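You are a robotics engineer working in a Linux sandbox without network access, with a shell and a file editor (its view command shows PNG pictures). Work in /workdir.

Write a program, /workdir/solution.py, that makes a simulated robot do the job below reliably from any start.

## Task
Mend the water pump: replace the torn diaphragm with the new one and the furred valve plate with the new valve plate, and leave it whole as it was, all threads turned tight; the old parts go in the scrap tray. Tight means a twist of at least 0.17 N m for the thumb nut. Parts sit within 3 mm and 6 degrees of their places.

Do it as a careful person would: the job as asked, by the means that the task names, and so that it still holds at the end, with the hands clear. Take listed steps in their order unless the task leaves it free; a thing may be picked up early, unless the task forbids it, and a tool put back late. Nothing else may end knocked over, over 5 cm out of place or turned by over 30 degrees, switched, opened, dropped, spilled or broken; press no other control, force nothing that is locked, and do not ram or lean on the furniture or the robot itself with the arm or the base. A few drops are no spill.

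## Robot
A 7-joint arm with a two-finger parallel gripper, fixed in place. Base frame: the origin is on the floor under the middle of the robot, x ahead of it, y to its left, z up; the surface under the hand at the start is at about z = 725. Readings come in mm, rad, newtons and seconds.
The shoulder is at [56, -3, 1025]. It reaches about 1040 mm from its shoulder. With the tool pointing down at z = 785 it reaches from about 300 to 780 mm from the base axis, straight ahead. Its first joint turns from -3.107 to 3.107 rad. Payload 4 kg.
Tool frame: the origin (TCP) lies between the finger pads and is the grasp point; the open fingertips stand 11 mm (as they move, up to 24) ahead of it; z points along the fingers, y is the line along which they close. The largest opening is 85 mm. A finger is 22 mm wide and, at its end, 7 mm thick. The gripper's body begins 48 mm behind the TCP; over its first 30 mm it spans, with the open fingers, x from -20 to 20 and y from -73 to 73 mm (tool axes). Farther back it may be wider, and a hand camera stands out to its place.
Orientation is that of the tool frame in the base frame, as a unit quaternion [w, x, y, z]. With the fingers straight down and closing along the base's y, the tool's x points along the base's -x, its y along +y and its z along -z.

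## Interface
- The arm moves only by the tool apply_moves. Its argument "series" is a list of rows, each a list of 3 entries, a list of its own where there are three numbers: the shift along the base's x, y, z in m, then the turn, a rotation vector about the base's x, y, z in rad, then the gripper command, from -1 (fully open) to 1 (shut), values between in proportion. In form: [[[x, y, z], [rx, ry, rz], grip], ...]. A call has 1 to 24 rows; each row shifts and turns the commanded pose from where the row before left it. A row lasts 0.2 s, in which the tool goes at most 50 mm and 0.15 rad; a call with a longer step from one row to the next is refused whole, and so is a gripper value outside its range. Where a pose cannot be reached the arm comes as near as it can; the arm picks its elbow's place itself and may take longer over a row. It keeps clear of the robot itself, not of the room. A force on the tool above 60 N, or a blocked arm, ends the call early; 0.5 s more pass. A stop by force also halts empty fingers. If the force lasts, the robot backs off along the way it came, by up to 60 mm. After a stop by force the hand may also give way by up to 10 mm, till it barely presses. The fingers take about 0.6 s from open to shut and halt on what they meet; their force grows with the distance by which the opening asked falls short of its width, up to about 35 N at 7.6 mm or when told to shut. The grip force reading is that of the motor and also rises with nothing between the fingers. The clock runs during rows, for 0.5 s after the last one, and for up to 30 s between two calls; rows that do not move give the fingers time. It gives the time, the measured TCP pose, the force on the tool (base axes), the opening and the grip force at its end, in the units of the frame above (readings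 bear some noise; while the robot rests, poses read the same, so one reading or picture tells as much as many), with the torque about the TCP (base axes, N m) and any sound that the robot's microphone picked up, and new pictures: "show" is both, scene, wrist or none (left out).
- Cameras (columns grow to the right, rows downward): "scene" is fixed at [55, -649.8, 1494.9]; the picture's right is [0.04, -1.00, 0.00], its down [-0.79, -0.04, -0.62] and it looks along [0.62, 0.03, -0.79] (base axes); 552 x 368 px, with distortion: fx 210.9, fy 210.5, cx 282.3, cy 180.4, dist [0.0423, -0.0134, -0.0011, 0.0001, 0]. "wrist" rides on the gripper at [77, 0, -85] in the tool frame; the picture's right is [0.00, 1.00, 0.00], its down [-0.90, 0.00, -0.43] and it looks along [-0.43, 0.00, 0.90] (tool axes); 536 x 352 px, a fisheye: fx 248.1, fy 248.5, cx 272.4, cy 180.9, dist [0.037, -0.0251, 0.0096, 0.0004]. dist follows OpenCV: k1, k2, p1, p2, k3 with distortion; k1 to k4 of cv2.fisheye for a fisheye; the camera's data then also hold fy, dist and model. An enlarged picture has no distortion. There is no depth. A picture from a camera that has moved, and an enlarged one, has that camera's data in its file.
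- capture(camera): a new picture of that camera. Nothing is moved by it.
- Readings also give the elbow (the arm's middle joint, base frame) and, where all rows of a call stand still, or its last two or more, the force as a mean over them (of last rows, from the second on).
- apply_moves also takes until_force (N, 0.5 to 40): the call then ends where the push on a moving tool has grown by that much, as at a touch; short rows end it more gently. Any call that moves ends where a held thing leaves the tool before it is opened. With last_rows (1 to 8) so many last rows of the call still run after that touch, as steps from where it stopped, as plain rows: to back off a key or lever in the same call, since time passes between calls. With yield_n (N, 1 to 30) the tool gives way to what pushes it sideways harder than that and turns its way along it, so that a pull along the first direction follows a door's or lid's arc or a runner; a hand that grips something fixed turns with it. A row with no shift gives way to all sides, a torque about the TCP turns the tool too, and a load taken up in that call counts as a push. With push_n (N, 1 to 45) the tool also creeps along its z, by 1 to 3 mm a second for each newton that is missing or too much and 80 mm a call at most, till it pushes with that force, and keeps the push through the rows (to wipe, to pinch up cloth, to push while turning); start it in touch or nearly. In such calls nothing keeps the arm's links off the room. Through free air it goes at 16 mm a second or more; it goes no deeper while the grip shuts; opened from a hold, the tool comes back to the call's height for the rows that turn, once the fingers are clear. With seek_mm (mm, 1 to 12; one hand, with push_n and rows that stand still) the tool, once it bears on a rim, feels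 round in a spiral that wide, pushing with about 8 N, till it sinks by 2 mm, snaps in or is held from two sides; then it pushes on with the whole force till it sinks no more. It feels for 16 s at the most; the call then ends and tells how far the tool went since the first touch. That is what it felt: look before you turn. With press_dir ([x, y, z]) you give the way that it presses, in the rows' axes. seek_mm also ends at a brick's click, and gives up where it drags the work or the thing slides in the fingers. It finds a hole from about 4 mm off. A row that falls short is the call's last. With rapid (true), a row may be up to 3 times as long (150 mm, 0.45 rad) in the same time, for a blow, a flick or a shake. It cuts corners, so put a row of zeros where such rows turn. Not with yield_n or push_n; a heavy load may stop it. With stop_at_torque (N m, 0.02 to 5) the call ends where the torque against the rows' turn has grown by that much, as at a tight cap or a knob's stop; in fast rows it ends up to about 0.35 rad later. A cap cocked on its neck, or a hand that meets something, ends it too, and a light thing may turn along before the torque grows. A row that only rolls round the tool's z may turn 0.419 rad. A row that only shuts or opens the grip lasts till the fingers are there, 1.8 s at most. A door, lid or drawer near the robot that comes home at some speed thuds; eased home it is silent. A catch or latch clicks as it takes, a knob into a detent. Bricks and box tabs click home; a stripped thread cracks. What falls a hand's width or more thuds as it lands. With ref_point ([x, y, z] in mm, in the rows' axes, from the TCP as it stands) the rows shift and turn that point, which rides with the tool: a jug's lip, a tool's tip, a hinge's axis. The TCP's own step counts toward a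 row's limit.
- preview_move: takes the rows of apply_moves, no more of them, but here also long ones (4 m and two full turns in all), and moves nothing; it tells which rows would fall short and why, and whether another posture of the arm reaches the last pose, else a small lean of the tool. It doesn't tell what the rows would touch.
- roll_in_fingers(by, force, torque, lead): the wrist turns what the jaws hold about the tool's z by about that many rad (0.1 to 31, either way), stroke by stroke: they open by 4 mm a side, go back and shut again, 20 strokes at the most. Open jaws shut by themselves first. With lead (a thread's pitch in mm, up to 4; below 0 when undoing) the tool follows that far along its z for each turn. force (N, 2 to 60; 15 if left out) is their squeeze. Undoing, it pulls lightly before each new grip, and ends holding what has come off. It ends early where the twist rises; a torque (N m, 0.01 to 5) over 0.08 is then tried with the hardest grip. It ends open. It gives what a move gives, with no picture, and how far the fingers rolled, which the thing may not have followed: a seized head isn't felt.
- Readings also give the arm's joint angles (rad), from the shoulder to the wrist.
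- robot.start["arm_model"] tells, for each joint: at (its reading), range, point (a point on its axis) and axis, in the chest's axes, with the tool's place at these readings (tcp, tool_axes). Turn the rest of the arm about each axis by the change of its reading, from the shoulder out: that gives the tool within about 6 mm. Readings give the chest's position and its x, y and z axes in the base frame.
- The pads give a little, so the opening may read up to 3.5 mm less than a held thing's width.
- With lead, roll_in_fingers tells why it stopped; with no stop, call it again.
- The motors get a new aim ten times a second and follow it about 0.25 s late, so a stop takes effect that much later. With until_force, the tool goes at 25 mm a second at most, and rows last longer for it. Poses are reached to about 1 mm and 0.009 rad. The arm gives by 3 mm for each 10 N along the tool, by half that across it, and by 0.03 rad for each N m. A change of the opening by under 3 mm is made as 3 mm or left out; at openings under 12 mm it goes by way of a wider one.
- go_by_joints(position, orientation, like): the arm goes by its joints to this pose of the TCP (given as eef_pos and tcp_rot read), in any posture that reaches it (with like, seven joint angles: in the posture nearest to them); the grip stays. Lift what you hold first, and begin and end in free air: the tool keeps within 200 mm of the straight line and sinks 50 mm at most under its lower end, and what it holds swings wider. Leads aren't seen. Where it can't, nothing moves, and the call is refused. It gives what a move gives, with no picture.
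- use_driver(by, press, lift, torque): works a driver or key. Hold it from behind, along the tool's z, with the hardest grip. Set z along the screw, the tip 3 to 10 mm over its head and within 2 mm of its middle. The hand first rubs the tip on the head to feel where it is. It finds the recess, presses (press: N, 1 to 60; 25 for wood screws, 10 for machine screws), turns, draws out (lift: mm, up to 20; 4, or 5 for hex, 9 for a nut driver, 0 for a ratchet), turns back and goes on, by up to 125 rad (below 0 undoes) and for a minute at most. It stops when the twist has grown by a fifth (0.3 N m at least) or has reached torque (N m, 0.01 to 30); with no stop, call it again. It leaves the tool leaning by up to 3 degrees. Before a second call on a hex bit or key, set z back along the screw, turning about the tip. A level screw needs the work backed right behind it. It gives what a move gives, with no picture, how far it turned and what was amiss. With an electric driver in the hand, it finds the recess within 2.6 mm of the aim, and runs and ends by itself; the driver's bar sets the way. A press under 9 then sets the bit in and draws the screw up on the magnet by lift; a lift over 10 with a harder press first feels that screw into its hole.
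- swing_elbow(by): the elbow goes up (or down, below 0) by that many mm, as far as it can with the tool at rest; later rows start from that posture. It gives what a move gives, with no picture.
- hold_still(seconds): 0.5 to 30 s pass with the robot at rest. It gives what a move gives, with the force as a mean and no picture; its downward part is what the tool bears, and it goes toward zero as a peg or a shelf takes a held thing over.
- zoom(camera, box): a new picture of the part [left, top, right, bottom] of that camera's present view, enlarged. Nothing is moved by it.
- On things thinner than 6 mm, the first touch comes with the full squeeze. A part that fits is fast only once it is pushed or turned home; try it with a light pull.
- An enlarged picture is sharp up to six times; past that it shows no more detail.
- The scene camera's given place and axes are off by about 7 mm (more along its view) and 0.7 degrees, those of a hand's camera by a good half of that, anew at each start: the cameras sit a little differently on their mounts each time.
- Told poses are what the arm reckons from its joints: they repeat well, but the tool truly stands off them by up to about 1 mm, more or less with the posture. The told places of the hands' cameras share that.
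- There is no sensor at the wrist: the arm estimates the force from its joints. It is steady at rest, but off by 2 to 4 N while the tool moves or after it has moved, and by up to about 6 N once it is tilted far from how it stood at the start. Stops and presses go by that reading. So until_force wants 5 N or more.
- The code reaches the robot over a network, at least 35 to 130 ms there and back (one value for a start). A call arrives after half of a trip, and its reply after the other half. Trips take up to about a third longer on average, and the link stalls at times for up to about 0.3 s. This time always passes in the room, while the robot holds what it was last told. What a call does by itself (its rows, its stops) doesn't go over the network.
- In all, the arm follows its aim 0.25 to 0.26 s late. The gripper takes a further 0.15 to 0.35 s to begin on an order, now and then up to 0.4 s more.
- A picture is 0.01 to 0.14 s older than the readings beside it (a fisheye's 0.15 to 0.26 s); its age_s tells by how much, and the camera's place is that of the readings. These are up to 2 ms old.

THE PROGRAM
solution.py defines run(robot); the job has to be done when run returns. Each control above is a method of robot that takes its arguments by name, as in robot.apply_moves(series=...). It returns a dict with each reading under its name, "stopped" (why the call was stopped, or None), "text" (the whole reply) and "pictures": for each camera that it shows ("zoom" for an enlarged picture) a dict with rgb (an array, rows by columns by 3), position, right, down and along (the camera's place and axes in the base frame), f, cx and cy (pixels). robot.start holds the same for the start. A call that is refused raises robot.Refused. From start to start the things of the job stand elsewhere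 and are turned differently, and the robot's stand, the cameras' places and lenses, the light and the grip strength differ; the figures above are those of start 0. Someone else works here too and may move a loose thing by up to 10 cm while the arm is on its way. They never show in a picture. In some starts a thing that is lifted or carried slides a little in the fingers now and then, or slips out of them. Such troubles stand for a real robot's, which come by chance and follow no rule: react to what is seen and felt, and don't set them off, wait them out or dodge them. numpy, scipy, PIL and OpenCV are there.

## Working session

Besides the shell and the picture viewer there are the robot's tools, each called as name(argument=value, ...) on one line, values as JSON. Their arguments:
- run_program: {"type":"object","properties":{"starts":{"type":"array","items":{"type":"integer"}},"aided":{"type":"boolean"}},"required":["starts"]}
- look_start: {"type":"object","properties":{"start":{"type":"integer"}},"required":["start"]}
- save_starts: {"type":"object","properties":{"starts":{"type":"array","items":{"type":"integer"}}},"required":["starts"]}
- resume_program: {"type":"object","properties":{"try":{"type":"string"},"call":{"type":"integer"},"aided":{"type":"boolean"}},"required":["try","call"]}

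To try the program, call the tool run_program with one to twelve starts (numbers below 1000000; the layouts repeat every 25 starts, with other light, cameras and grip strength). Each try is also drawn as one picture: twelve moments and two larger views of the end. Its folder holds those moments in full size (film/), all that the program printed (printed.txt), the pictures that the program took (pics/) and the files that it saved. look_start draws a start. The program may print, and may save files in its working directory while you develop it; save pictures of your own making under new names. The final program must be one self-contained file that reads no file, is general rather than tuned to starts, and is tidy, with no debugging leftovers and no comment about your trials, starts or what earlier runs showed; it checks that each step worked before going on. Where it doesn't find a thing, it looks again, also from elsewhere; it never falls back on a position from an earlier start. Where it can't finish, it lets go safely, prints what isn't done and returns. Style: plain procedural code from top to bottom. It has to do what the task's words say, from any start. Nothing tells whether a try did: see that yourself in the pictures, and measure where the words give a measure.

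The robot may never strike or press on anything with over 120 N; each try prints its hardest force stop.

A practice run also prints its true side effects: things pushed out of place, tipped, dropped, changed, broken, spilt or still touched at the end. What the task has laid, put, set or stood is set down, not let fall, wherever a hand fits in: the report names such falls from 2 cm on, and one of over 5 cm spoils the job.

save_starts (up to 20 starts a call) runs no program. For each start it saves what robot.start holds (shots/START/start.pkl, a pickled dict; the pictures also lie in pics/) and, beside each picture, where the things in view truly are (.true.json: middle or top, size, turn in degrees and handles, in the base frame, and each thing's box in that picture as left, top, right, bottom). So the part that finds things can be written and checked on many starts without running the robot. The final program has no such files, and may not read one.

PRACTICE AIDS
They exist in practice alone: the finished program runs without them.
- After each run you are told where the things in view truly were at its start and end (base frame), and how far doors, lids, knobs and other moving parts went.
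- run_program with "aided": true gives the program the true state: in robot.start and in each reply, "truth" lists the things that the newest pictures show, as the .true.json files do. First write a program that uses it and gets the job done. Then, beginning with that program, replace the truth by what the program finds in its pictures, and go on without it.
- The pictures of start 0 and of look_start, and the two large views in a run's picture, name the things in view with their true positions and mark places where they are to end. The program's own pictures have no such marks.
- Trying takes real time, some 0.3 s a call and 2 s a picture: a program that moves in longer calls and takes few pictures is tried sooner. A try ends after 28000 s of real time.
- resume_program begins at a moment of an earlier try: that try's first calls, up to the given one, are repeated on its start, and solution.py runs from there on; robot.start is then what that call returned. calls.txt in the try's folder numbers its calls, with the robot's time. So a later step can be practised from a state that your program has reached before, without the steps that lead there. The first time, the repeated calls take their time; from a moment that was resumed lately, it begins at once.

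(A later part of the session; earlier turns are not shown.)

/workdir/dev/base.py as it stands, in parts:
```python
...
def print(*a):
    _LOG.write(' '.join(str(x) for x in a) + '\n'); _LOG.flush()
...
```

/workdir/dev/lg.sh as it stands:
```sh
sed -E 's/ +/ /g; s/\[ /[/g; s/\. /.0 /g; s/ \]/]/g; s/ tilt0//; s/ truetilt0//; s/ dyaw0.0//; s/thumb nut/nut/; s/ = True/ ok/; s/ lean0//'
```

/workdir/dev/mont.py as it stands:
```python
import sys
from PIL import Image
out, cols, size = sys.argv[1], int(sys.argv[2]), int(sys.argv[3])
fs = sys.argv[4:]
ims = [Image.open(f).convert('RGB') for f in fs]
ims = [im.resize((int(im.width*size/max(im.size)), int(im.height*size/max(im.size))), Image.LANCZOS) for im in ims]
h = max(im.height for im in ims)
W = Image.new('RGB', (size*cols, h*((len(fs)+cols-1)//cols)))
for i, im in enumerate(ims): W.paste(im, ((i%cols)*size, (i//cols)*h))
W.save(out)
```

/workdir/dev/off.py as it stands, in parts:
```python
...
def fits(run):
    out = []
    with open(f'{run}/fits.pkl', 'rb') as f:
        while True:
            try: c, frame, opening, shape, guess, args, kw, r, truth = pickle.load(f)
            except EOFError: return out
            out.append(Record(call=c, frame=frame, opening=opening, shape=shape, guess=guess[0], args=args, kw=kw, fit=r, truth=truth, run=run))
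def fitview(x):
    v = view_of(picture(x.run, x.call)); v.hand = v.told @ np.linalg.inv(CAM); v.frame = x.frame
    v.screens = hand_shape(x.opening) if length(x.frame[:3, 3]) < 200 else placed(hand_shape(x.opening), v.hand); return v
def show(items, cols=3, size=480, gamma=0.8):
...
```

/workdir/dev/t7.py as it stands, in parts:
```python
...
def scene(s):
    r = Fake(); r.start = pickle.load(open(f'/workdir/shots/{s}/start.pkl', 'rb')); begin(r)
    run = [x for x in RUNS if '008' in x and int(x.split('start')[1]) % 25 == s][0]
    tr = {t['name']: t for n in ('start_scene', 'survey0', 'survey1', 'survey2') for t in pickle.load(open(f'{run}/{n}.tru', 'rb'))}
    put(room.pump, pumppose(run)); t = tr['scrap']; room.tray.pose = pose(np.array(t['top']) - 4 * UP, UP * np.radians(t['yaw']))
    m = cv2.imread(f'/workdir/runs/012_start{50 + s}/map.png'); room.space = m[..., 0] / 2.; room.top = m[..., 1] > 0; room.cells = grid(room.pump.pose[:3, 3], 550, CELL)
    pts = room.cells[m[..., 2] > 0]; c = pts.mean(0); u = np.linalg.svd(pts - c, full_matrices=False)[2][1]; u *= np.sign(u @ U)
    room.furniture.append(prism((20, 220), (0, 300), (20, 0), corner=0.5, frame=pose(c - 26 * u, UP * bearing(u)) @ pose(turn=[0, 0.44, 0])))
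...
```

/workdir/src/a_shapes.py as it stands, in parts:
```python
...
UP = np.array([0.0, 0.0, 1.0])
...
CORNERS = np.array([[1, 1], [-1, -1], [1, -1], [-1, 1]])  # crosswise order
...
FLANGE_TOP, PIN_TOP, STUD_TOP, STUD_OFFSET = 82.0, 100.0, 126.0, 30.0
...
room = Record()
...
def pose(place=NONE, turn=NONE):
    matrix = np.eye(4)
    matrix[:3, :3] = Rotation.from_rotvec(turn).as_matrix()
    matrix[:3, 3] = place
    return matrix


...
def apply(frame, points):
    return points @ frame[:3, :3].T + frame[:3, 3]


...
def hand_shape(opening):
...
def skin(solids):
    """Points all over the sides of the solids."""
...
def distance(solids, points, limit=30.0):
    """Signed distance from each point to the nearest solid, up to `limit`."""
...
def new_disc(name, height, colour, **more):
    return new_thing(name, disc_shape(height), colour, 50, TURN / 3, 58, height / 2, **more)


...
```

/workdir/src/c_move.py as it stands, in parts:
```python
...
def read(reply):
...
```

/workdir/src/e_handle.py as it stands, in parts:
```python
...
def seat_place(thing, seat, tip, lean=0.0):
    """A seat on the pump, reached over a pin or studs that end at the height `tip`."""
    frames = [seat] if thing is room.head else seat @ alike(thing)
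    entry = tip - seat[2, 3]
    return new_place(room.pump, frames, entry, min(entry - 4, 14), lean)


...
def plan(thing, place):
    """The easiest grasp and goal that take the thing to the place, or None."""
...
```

```bash
cd /workdir; cat > dev/tail.sh <<'EOF'
# usage: tail.sh RUN N  -> last N informative lines before withdraw
sed '/> withdraw/,$d' /workdir/runs/$1/log.txt | grep -v -E '^ *[0-9]+ #[0-9]+ +>|< (bring|set_aside|move|scrap|take_off|put_on|find_again|release) .*=' | awk '/RAISED/{if(r++)next}{print}' | tail -n $2 | sh /workdir/dev/lg.sh | cut -c1-${3:-185}
EOF
for s in 77 53 80 81 58 84 86; do echo == $s; sh dev/tail.sh 013_start$s 7; done
```

```text
== 77
 850 #336 - refresh furred valve plate = False at[321.5 -433.0 760.8] tilt98 err[136.5 109.0 24.8] dyaw10.6 truetilt169 q0.17@336 
 858 #341 - fits_at furred valve plate [136.3 -371.3 731.4] True = [] q0.22@341 .25 .45 .45 6s
 858 #342 - fits_at furred valve plate [386.3 -196.3 731.4] True = [fit0.55] q0.20@342 .13 .55 .15 
 858 #342 < find furred valve plate [321.5 -433.0 760.8] True = at[378.2 -208.9 754.9] tilt102 err[193.2 333.1 18.9] dyaw-4.6 truetilt169 18s
 858 #342 < pick furred valve plate = False at[378.2 -208.9 754.9] tilt102 err[193.2 333.1 18.9] dyaw-4.6 truetilt169 26s
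 858 #342 - plan furred valve plate slope0 lean 38>40 roll 0.3>1.7 goal[152.6 -746.5 742.0] 0s
 872 #347 < pick RAISED Stuck("the arm's way is blocked") hand[430.3 -215.7 978.2] lean36 j7=3.05 w=72.3
== 53
 796 #301 - lift torn diaphragm ok at[435.4 -462.2 858.7] err[-0.6 0.8 -0.3] dyaw-0.2 hand[435.6 -462.9 875.6] lean10 j7=0.07 w=55.1 
 796 #301 < pick torn diaphragm ok at[435.4 -462.2 858.7] err[-0.6 0.8 -0.3] dyaw-0.2 15s
 800 #304 !DROP torn diaphragm row 0/13 at[435.0 -461.8 870.8] err[-1.0 2.2 58.8] dyaw-4.2 pump [435.6 -463.7 788.3]
 803 #308 - fits_at torn diaphragm [440.3 -390.9 730.0] True = [fit0.79] q0.14@308 .17 .79 .26 9s
 803 #308 < find torn diaphragm [435.0 -461.8 870.8] True = at[413.9 -415.4 760.2] tilt90 err[-22.1 48.6 -51.8] dyaw55.9 12s
 803 #308 - plan torn diaphragm slope0 lean 50>40 roll 0.1>1.8 goal[379.9 -666.3 729.4] 0s
 824 #314 < pick RAISED Stuck("the arm's way is blocked") hand[356.4 -351.4 897.6] lean50 j7=-1.81 w=72.1
== 80
 1236 #478 - check_hold nut ok at[527.2 -445.2 755.9] tilt1 err[-0.8 -0.2 -0.1] truetilt1 q0.62@478 
 1236 #478 - plan nut slope0 lean 45>46 roll 0.0>0.0 goal[526.4 -444.4 724.6] 0s
 1244 #485 - lower nut ok at[527.6 -444.8 737.3] err[-0.4 0.2 -0.7] truetilt1 hand[519.7 -437.0 765.7] lean47 j7=-0.47 w=24.5 F[-0.7,1.2,0.6]z765.7 8s
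 1246 #488 - refresh nut ok at[527.8 -445.2 737.1] err[-0.2 -0.2 0.1] q0.66@488 
 1246 #488 - plan nut slope0 lean 0>0 roll -0.1>-0.1 goal[441.3 -568.5 845.7] 0s
 1254 #491 - refresh nut ok at[526.6 -444.6 736.9] err[-1.4 0.4 -0.1] q0.77@491 
 1262 #498 < pick RAISED Stuck('the arm does not get to where it should') hand[521.2 -447.3 760.6] lean2 j7=-3.06 w=38.4
== 81
 640 #214 - plan nut slope75 lean 51>50 roll -0.0>-0.0 goal[463.3 -481.6 733.1] 0s
 645 #217 - lower nut ok at[472.0 -490.8 736.5] tilt75 err[0.0 -0.8 0.5] truetilt75 hand[461.7 -480.3 748.8] lean50 j7=0.65 w=24.5 F[1.9,-0.6,-0.7]z748.8 
 648 #220 - plan nut slope0 NONE 0s
 648 #220 - plan nut slope75 lean 5>5 roll 0.1>-0.5 goal[463.3 -481.6 733.1] 0s
 657 #224 - refresh nut ok at[472.2 -488.3 736.3] tilt75 err[0.2 -0.3 0.3] truetilt75 q0.67@224 
 657 #224 - plan nut slope75 lean 10>10 roll 0.1>0.1 goal[463.3 -481.6 733.1] 0s
 665 #231 < pick RAISED Stuck('the arm does not get to where it should') hand[479.4 -485.4 754.2] lean13 j7=3.05 w=38.5
== 58
 655 #241 - refresh nut ok at[535.5 -388.4 736.4] tilt75 err[-0.5 0.6 0.4] truetilt75 q0.62@241 
 655 #241 - plan nut slope9 lean 18>51 roll -0.2>2.3 goal[526.1 -380.6 726.8] 0s
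 664 #248 - take_hold nut ok at[535.5 -388.4 736.4] tilt75 err[-0.5 0.6 0.4] truetilt75 hand[550.6 -398.7 754.4] lean18 j7=-3.06 w=24.9 q0.71@248 q0.72@248 
 665 #249 - lift nut ok at[535.5 -388.2 745.0] tilt75 err[-0.5 0.8 1.0] truetilt75 hand[550.5 -398.8 763.1] lean18 j7=-3.06 w=24.9 
 665 #249 < pick nut ok at[535.5 -388.2 745.0] tilt75 err[-0.5 0.8 1.0] truetilt75 10s
 665 #249 - plan nut slope0 NONE 0s
 665 #249 - plan nut slope9 lean 18>51 roll -0.2>-2.3 goal[526.1 -380.6 726.8] 0s
== 84
 612 #221 - plan nut slope0 lean 45>45 roll 0.0>0.0 goal[491.6 -400.9 725.8] 0s
 619 #227 - lower nut ok at[491.5 -401.2 739.0] err[0.5 -0.2 1.0] truetilt1 hand[483.5 -393.1 767.4] lean45 j7=0.38 w=24.4 F[0.3,1.1,-1.1]z767.4 7s
 622 #230 - refresh nut ok at[491.0 -400.9 738.1] err[1.0 0.1 1.1] q0.72@230 
 622 #230 - sits nut ok at[491.0 -400.9 738.1] err[1.0 0.1 1.1] 
 622 #230 - plan pump head slope0 lean 0>0 roll 0.3>-0.0 goal[491.6 -240.9 725.8] 0s
 657 #241 !FORCE [-0.4, -0.9, 18.4] [296.0, -467.0, 857.1]
 657 #241 < pick RAISED Stuck("the arm's way is blocked") hand[296.0 -467.0 857.1] lean1 j7=3.06 w=46.4
== 86
 787 #295 < pick furred valve plate = False at[255.0 -535.9 754.5] tilt97 err[153.0 163.1 19.5] dyaw-41.3 42s
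 809 #297 - refresh furred valve plate = False at[255.0 -535.9 754.5] tilt97 err[153.0 163.1 19.5] dyaw-41.3 q0.22@297 
 815 #301 - fits_at furred valve plate [313.9 -439.0 731.2] True = [fit0.78] q0.17@301 .19 .78 .19 7s
 815 #301 < find furred valve plate [255.0 -535.9 754.5] True = at[290.9 -466.8 760.7] tilt95 err[188.9 232.2 25.7] dyaw32.6 11s
 815 #301 < pick furred valve plate = False at[290.9 -466.8 760.7] tilt95 err[188.9 232.2 25.7] dyaw32.6 17s
 815 #301 - plan furred valve plate slope0 lean 55>40 roll 0.2>1.7 goal[152.0 -746.6 729.7] 0s
 833 #307 < pick RAISED Stuck("the arm's way is blocked") hand[219.8 -396.4 930.2] lean55 j7=-1.69 w=72.3
```

```bash
cd /workdir && cat > dev/after.sh <<'EOF'
# usage: after.sh RUN N [K] -> N informative lines after the K-th last induced drop
n=$(grep -n '!DROP' /workdir/runs/$1/log.txt | tail -n ${3:-1} | head -1 | cut -d: -f1)
tail -n +$n /workdir/runs/$1/log.txt | grep -v -E '^ *[0-9]+ #[0-9]+ +>|< (bring|set_aside|move|scrap|take_off|put_on|find_again|release|pick) .*=|- lift' | head -n $2 | sh /workdir/dev/lg.sh | cut -c1-160
EOF
for s in 75 51 79 82; do echo == $s; sh dev/after.sh 013_start$s 13; done; grep -B2 -A1 '!STOP' runs/013_start75/log.txt | sh dev/lg.sh | cut -c1-200
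```

```text
== 75
 869 #349 !DROP new valve plate row 8/20 at[506.9 -590.9 881.6] tilt3 err[-0.1 -0.9 150.6] dyaw-1.0 pump [470.1 -498.7 788.1]
 872 #353 - fits_at new valve plate [507.6 -591.4 730.9] True = [fit0.90 fit0.91 fit0.78 fit0.57] q0.90@353 .91 .78 .57 6s
 872 #353 < find new valve plate [506.9 -590.9 881.6] True = at[507.2 -591.0 730.7] err[0.2 -1.0 -0.3] dyaw-0.5 9s
 872 #353 - plan new valve plate slope0 lean 5>5 roll -0.2>-1.3 goal[470.1 -498.8 817.1] 0s
 882 #355 - refresh new valve plate ok at[506.8 -590.8 730.8] err[-0.2 -0.8 -0.2] dyaw-0.4 q0.95@355 
 887 #360 - refresh new valve plate ok at[506.8 -590.1 730.7] err[-0.2 -0.1 -0.3] dyaw-0.4 q0.94@360 
 892 #365 - refresh new valve plate ok at[506.7 -590.0 730.7] err[-0.3 -0.0 -0.3] dyaw-0.4 q0.94@365 
 897 #370 - refresh new valve plate ok at[506.8 -590.0 730.6] err[-0.2 0.0 -0.4] dyaw-0.4 q0.94@370 
 903 #375 - refresh new valve plate ok at[506.8 -590.0 730.7] err[-0.2 0.0 -0.3] dyaw-0.4 q0.94@375 
 908 #380 - refresh new valve plate ok at[506.8 -590.0 730.6] err[-0.2 -0.0 -0.4] dyaw-0.4 q0.94@380 
 913 #385 - refresh new valve plate ok at[506.7 -590.2 730.6] err[-0.3 -0.2 -0.4] dyaw-0.4 q0.94@385 
 918 #390 - refresh new valve plate ok at[506.9 -590.2 730.5] err[-0.1 -0.2 -0.5] dyaw-0.4 q0.94@390 
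 923 #395 - refresh new valve plate ok at[506.9 -590.0 730.7] err[-0.1 0.0 -0.3] dyaw-0.3 q0.94@395 
== 51
 189 #73 !DROP nut row 11/18 at[500.9 -419.0 879.7] err[93.9 115.0 27.7] pump [364.8 -534.2 788.3]
 192 #77 - fits_at nut [647.1 -59.0 737.8] True = [] q0.24@77 .28 .24 .40 
 192 #78 - fits_at nut [659.6 -164.0 737.8] True = [] q0.21@78 .32 .24 .37 
 192 #79 - fits_at nut [717.1 -221.5 737.8] True = [] q0.11@79 .17 .21 .36 
 192 #80 - fits_at nut [689.6 -194.0 737.8] True = [] q0.16@80 .20 .16 .36 
 201 #84 - fits_at nut [537.1 -374.0 737.8] True = [fit0.85 fit0.57 fit0.84] q0.51@84 .85 .57 .84 
 201 #84 < find nut [500.9 -419.0 879.7] True = at[540.3 -369.1 737.6] tilt180 err[-0.7 -1.1 0.6] truetilt180 27s
 201 #84 - plan nut slope0 NONE 0s
 201 #84 - plan nut slope92 lean 55>33 roll -2.3>0.1 goal[502.1 -419.0 738.4] 3s
 214 #86 - refresh nut ok at[542.6 -366.6 737.7] tilt180 err[1.6 1.4 0.7] truetilt180 q0.83@86 
 214 #86 - plan nut slope0 NONE 0s
 214 #86 - plan nut slope92 lean 55>33 roll -2.4>0.1 goal[502.1 -419.0 738.4] 3s
 226 #89 - refresh nut ok at[542.0 -366.1 737.8] tilt180 err[1.0 1.9 0.8] truetilt180 q0.86@89 
== 79
 651 #261 !DROP furred valve plate row 8/16 at[83.7 -651.6 872.2] err[-34.3 -42.6 134.2] dyaw-7.3 truetilt166 pump [258.0 -496.7 787.9]
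 654 #265 - fits_at furred valve plate [-64.3 -502.2 730.6] True = [] q0.20@265 .23 .40 .42 
 654 #266 - fits_at furred valve plate [-106.8 -524.7 730.6] True = [] q0.11@266 .14 .35 .17 6s
 654 #267 - fits_at furred valve plate [310.7 -367.2 730.6] True = [] q0.00@267 .00 .00 .00 
 654 #268 - fits_at furred valve plate [175.7 -514.7 730.6] True = [fit0.73] q0.15@268 .15 .73 .25 8s
 654 #268 < find furred valve plate [83.7 -651.6 872.2] True = at[183.1 -504.5 759.6] tilt90 err[65.1 104.5 21.6] dyaw-44.2 truetilt166 26s
 654 #268 - plan furred valve plate slope0 lean 50>40 roll 0.1>1.8 goal[82.1 -743.2 728.4] 0s
 676 #271 - refresh furred valve plate = False at[183.1 -504.5 759.6] tilt90 err[65.1 104.5 21.6] dyaw-44.2 truetilt166 q0.21@271 
 683 #275 - fits_at furred valve plate [320.7 -282.2 730.6] True = [] q0.42@275 .46 .29 .51 
 683 #276 - fits_at furred valve plate [255.7 -419.7 730.6] True = [fit0.76] q0.15@276 .15 .76 .17 7s
 683 #276 < find furred valve plate [183.1 -504.5 759.6] True = at[235.9 -445.8 760.2] tilt98 err[117.9 163.2 22.2] dyaw-57.3 truetilt166 16s
 683 #276 - plan furred valve plate slope0 NONE 0s
 683 #276 - plan furred valve plate slope0 lean 55>50 roll 2.4>-0.0 goal[385.7 -282.2 724.6] 0s
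== 82
 324 #114 !DROP nut row 10/18 at[385.9 -266.9 891.7] err[28.9 161.1 39.7] pump [398.8 -428.6 788.2]
 328 #118 - fits_at nut [324.0 -305.6 737.7] True = [fit0.61] q0.27@118 .17 .61 .24 
 328 #118 < find nut [385.9 -266.9 891.7] True = at[311.7 -299.0 736.0] tilt75 err[-6.3 7.0 -4.0] truetilt104 
 328 #118 - plan nut slope0 NONE 1s
 328 #118 - plan nut slope75 lean 0>14 roll -0.1>-0.1 goal[384.0 -245.6 733.0] 0s
 336 #120 - refresh nut = False at[311.7 -299.0 736.0] tilt75 err[-6.3 7.0 -4.0] truetilt104 q0.32@120 
 340 #124 - fits_at nut [321.5 -305.6 737.7] True = [fit0.55] q0.31@124 .32 .55 .36 
 340 #124 < find nut [311.7 -299.0 736.0] True = at[314.3 -298.5 736.0] tilt75 err[-3.7 7.5 -4.0] truetilt104 7s
 340 #124 - plan nut slope0 NONE 1s
 340 #124 - plan nut slope75 lean 1>14 roll -0.1>-0.1 goal[384.0 -245.6 733.0] 0s
 348 #126 - refresh nut = False at[314.3 -298.5 736.0] tilt75 err[-3.7 7.5 -4.0] truetilt104 q0.31@126 
 352 #130 - fits_at nut [321.5 -305.6 737.7] True = [fit0.55] q0.26@130 .35 .55 .39 
 352 #130 < find nut [314.3 -298.5 736.0] True = at[314.2 -298.6 736.2] tilt75 err[-3.8 7.4 -3.8] truetilt104 7s
 945 #417 < pick new valve plate = False at[506.7 -590.1 730.7] err[-0.3 -0.1 -0.3] dyaw-0.4 
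 945 #417 > pick new valve plate 
 948 #419 !STOP stopped in row 3: the force on the tool passed its limit at 60 N (the readings are from after the stop); the commanded pose is now the measured one [0.8, -1.1, -3.1]
 953 #422 - refresh new valve plate ok at[507.0 -589.9 730.6] err[-0.0 0.1 -0.4] dyaw-0.4 q0.94@422 
```

```bash
cd /workdir && sh dev/after.sh 013_start51 60 | tail -n 47 | grep -v plan | cut -c1-130 | head -22; grep -h '!DROP' runs/013_start*/log.txt | wc -l; grep -h -E '< find .*True' runs/013_start*/log.txt | grep nut | grep -o 'truetilt[0-9]*' | sort | uniq -c | tr '\n' ' '; cat > /tmp/a.py <<'EOF'
exec(open('/workdir/dev/off.py').read())
show([('013_start75',355),('013_start79',264),('013_start77',340),('013_start82',120),('013_start53',307),('013_start51',86)], 3, 520)
EOF
python3 /tmp/a.py
```

```text
 238 #96 - take_hold nut ok at[542.0 -366.1 737.8] tilt180 err[1.0 0.9 -0.2] truetilt180 hand[551.5 -355.2 748.0] lean55 j7=-2.12 
 249 #101 - check_hold nut ok at[510.4 -426.0 754.1] tilt75 err[0.4 -0.0 1.1] truetilt74 q0.81@101 
 253 #104 - lower nut ok at[510.6 -427.5 737.3] tilt75 err[-0.4 -0.5 1.3] truetilt74 hand[500.5 -417.3 748.7] lean51 j7=0.15 w=24.
 264 #110 - refresh nut ok at[509.5 -428.4 736.0] tilt75 err[0.5 -0.4 -0.0] truetilt75 q0.67@110 
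 270 #114 - take_hold nut ok at[509.5 -428.4 736.0] tilt75 err[0.5 0.6 -0.0] truetilt75 hand[518.2 -435.2 753.7] lean8 j7=-2.85 w=
 274 #118 - check_hold nut ok at[510.3 -428.6 754.2] tilt75 err[-0.7 0.4 0.2] truetilt75 q0.80@118 
 279 #123 - lower nut ok at[510.8 -427.9 736.2] tilt75 err[-0.2 1.1 0.2] truetilt75 hand[519.1 -436.2 754.3] j7=-2.66 w=24.9 F[-0.
 285 #128 - refresh nut ok at[512.4 -427.4 736.0] tilt75 err[0.4 -0.4 0.0] truetilt75 q0.69@128 
 291 #133 - take_hold nut ok at[512.4 -427.4 736.0] tilt75 err[0.4 -0.4 0.0] truetilt75 hand[521.5 -433.4 753.6] lean7 j7=-2.74 w=
 294 #137 - check_hold nut ok at[510.9 -427.7 753.9] tilt75 err[-0.1 0.3 -0.1] truetilt75 q0.77@137 
 299 #140 - lower nut ok at[510.7 -426.6 736.1] tilt75 err[-0.3 0.4 0.1] truetilt75 hand[518.7 -435.0 754.1] lean1 j7=-2.65 w=24.4
 304 #146 - refresh nut ok at[512.2 -426.3 736.1] tilt75 err[0.2 -0.3 0.1] truetilt75 q0.68@146 
 309 #150 - take_hold nut ok at[512.2 -426.3 736.1] tilt75 err[0.2 -0.3 0.1] truetilt75 hand[521.2 -432.2 753.5] lean8 j7=-2.75 w=
 313 #154 - check_hold nut ok at[510.8 -428.1 753.8] tilt75 err[-0.2 0.9 -0.2] truetilt75 q0.81@154 
 318 #157 - lower nut ok at[510.5 -427.2 736.0] tilt75 err[-0.5 0.8 0.0] truetilt75 hand[518.9 -435.8 754.2] j7=-2.65 w=24.4 F[0.8
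 323 #162 - refresh nut ok at[512.1 -427.0 736.0] tilt75 err[0.1 0.0 0.0] truetilt75 q0.69@162 
 328 #166 - take_hold nut ok at[512.1 -427.0 736.0] tilt75 err[0.1 0.0 0.0] truetilt75 hand[520.8 -433.1 754.5] lean5 j7=-2.69 w=2
 332 #170 - check_hold nut ok at[510.4 -427.2 755.4] tilt75 err[-0.6 0.8 0.4] truetilt75 q0.78@170 
 335 #172 - lower nut ok at[510.4 -426.8 735.7] tilt75 err[-0.6 1.2 -0.3] truetilt75 hand[518.9 -435.2 754.5] lean1 j7=-2.66 w=24.
29
      3 truetilt0      20 truetilt104       4 truetilt180       8 truetilt75       4 truetilt76 
```

View /workdir/pics/m.png

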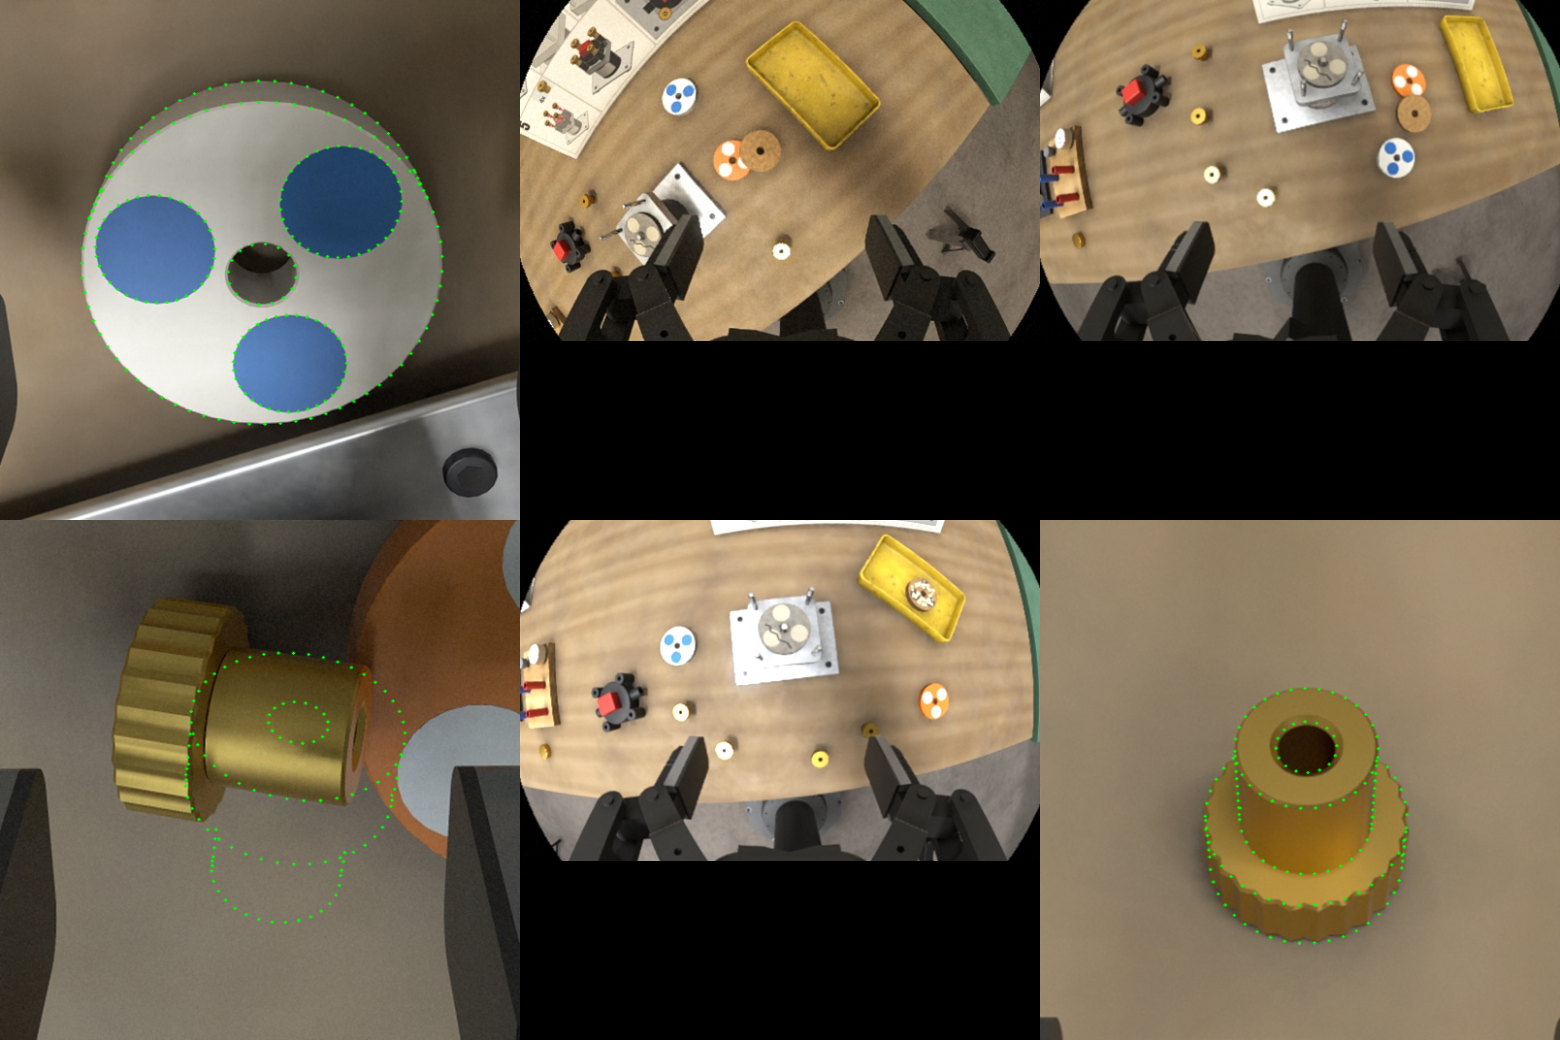

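```bash
cd /workdir; grep -E '!DROP|!STOP|!SOUND' runs/013_start85/log.txt | cut -c1-70 | tr -s ' ' | tr '\n' ';'; echo; sed -n '354,361p;417,421p' runs/013_start75/calls.txt | tr '\n' ';'; cat > /tmp/a.py <<'EOF'
__name__ = 'x'
exec(open('/workdir/dev/t7.py').read())
scene(0)
for x in [room.head] + room.nuts: x.pose = None
x = [x for x in fits('/workdir/runs/013_start75') if x.call == 365][0]; v = fitview(x)
d = new_disc('d', 12, None); d.pose = x.fit.pose
c = plan(d, seat_place(d, pose(UP * 92), PIN_TOP, .3)); h = d.pose @ c.grasp
print(v.hand, h)
pts = skin(room.pump.shape); P = apply(np.linalg.inv(h) @ room.pump.pose, pts); dd = distance(hand_shape(72), P); k = dd.argsort()[:3]; print(dd[k], P[k], pts[k])
print(apply(np.linalg.inv(h) @ room.pump.pose, np.array([[*c * 30, 126] for c in CORNERS])))
EOF
python3 /tmp/a.py; ls runs/013_start75/film; python3 dev/mont.py pics/m.png 2 700 runs/009_start1/grip.png runs/013_start75/film/$(ls runs/013_start75/film | sed -n 11p)
```

```text
 172 #68 !SOUND heard thud; 502 #197 !SOUND heard thud; 503 #198 !DROP thumb nut row 12/18 at[ 327.3 -574. 878.6] tilt; 764 #424 !STOP stopped in row 2: the held thing left the tool; ; 764 #425 !STOP stopped in row 2: the held thing left the tool; ; 974 #535 !STOP stopped in row 9: the held thing left the tool; th; 974 #535 !SOUND heard thud; 1108 #614 !SOUND heard thud; 1110 #615 !DROP new diaphragm row 6/15 at[ 223.4 -406.5 867.9] ti; 1174 #662 !SOUND heard thud; 1176 #663 !DROP new valve plate row 5/12 at[ 416.6 -466.8 868.8] ; 1201 #681 !SOUND heard thud; 1202 #682 !DROP new valve plate row 4/11 at[ 417.9 -466.6 869.3] ; 1249 #716 !DROP pump head row 1/13 at[ 426.9 -162.3 823.7] tilt0 ; 1326 #756 !SOUND heard thud; 1327 #757 !DROP thumb nut row 4/11 at[ 490.6 -266.2 878.2] tilt0 ; 1542 #848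 !SOUND heard thud; 1543 #849 !DROP thumb nut row 6/12 at[ 480.6 -428. 878.2] tilt0 ;
354 881.6 s apply_moves;355 881.7 s zoom;356 883.3 s apply_moves;357 884.1 s apply_moves;358 885.5 s apply_moves;359 886.7 s apply_moves;360 886.8 s zoom;361 888.4 s apply_moves;417 945.4 s apply_moves;418 946.8 s apply_moves;419 947.9 s apply_moves;420 950.1 s apply_moves;421 952.7 s apply_moves;[[   0.43   -0.9     0.04  506.36]
 [  -0.9    -0.44   -0.08 -588.3 ]
 [   0.09    0.     -1.    772.63]
 [   0.      0.      0.      1.  ]] [[   0.43   -0.9     0.04  506.62]
 [  -0.9    -0.43   -0.08 -589.95]
 [   0.09    0.     -1.    745.53]
 [   0.      0.      0.      1.  ]]
[-13.25 -13.25 -13.25] [[ -51.85    8.75  -92.25]
 [ -51.46    8.75  -96.53]
 [ -51.08    8.75 -100.81]] [[ 27.29  31.04 107.8 ]
 [ 27.29  31.04 112.1 ]
 [ 27.29  31.04 116.4 ]]
[[ -50.31   11.65 -110.38]
 [-126.52  -25.03 -117.19]
 [-106.69   31.57 -115.41]
 [ -70.15  -44.95 -112.16]]
00_0s.png
01_34s.png
02_60s.png
03_97s.png
04_149s.png
05_222s.png
06_283s.png
07_403s.png
08_569s.png
09_769s.png
10_855s.png
11_999s.png
```

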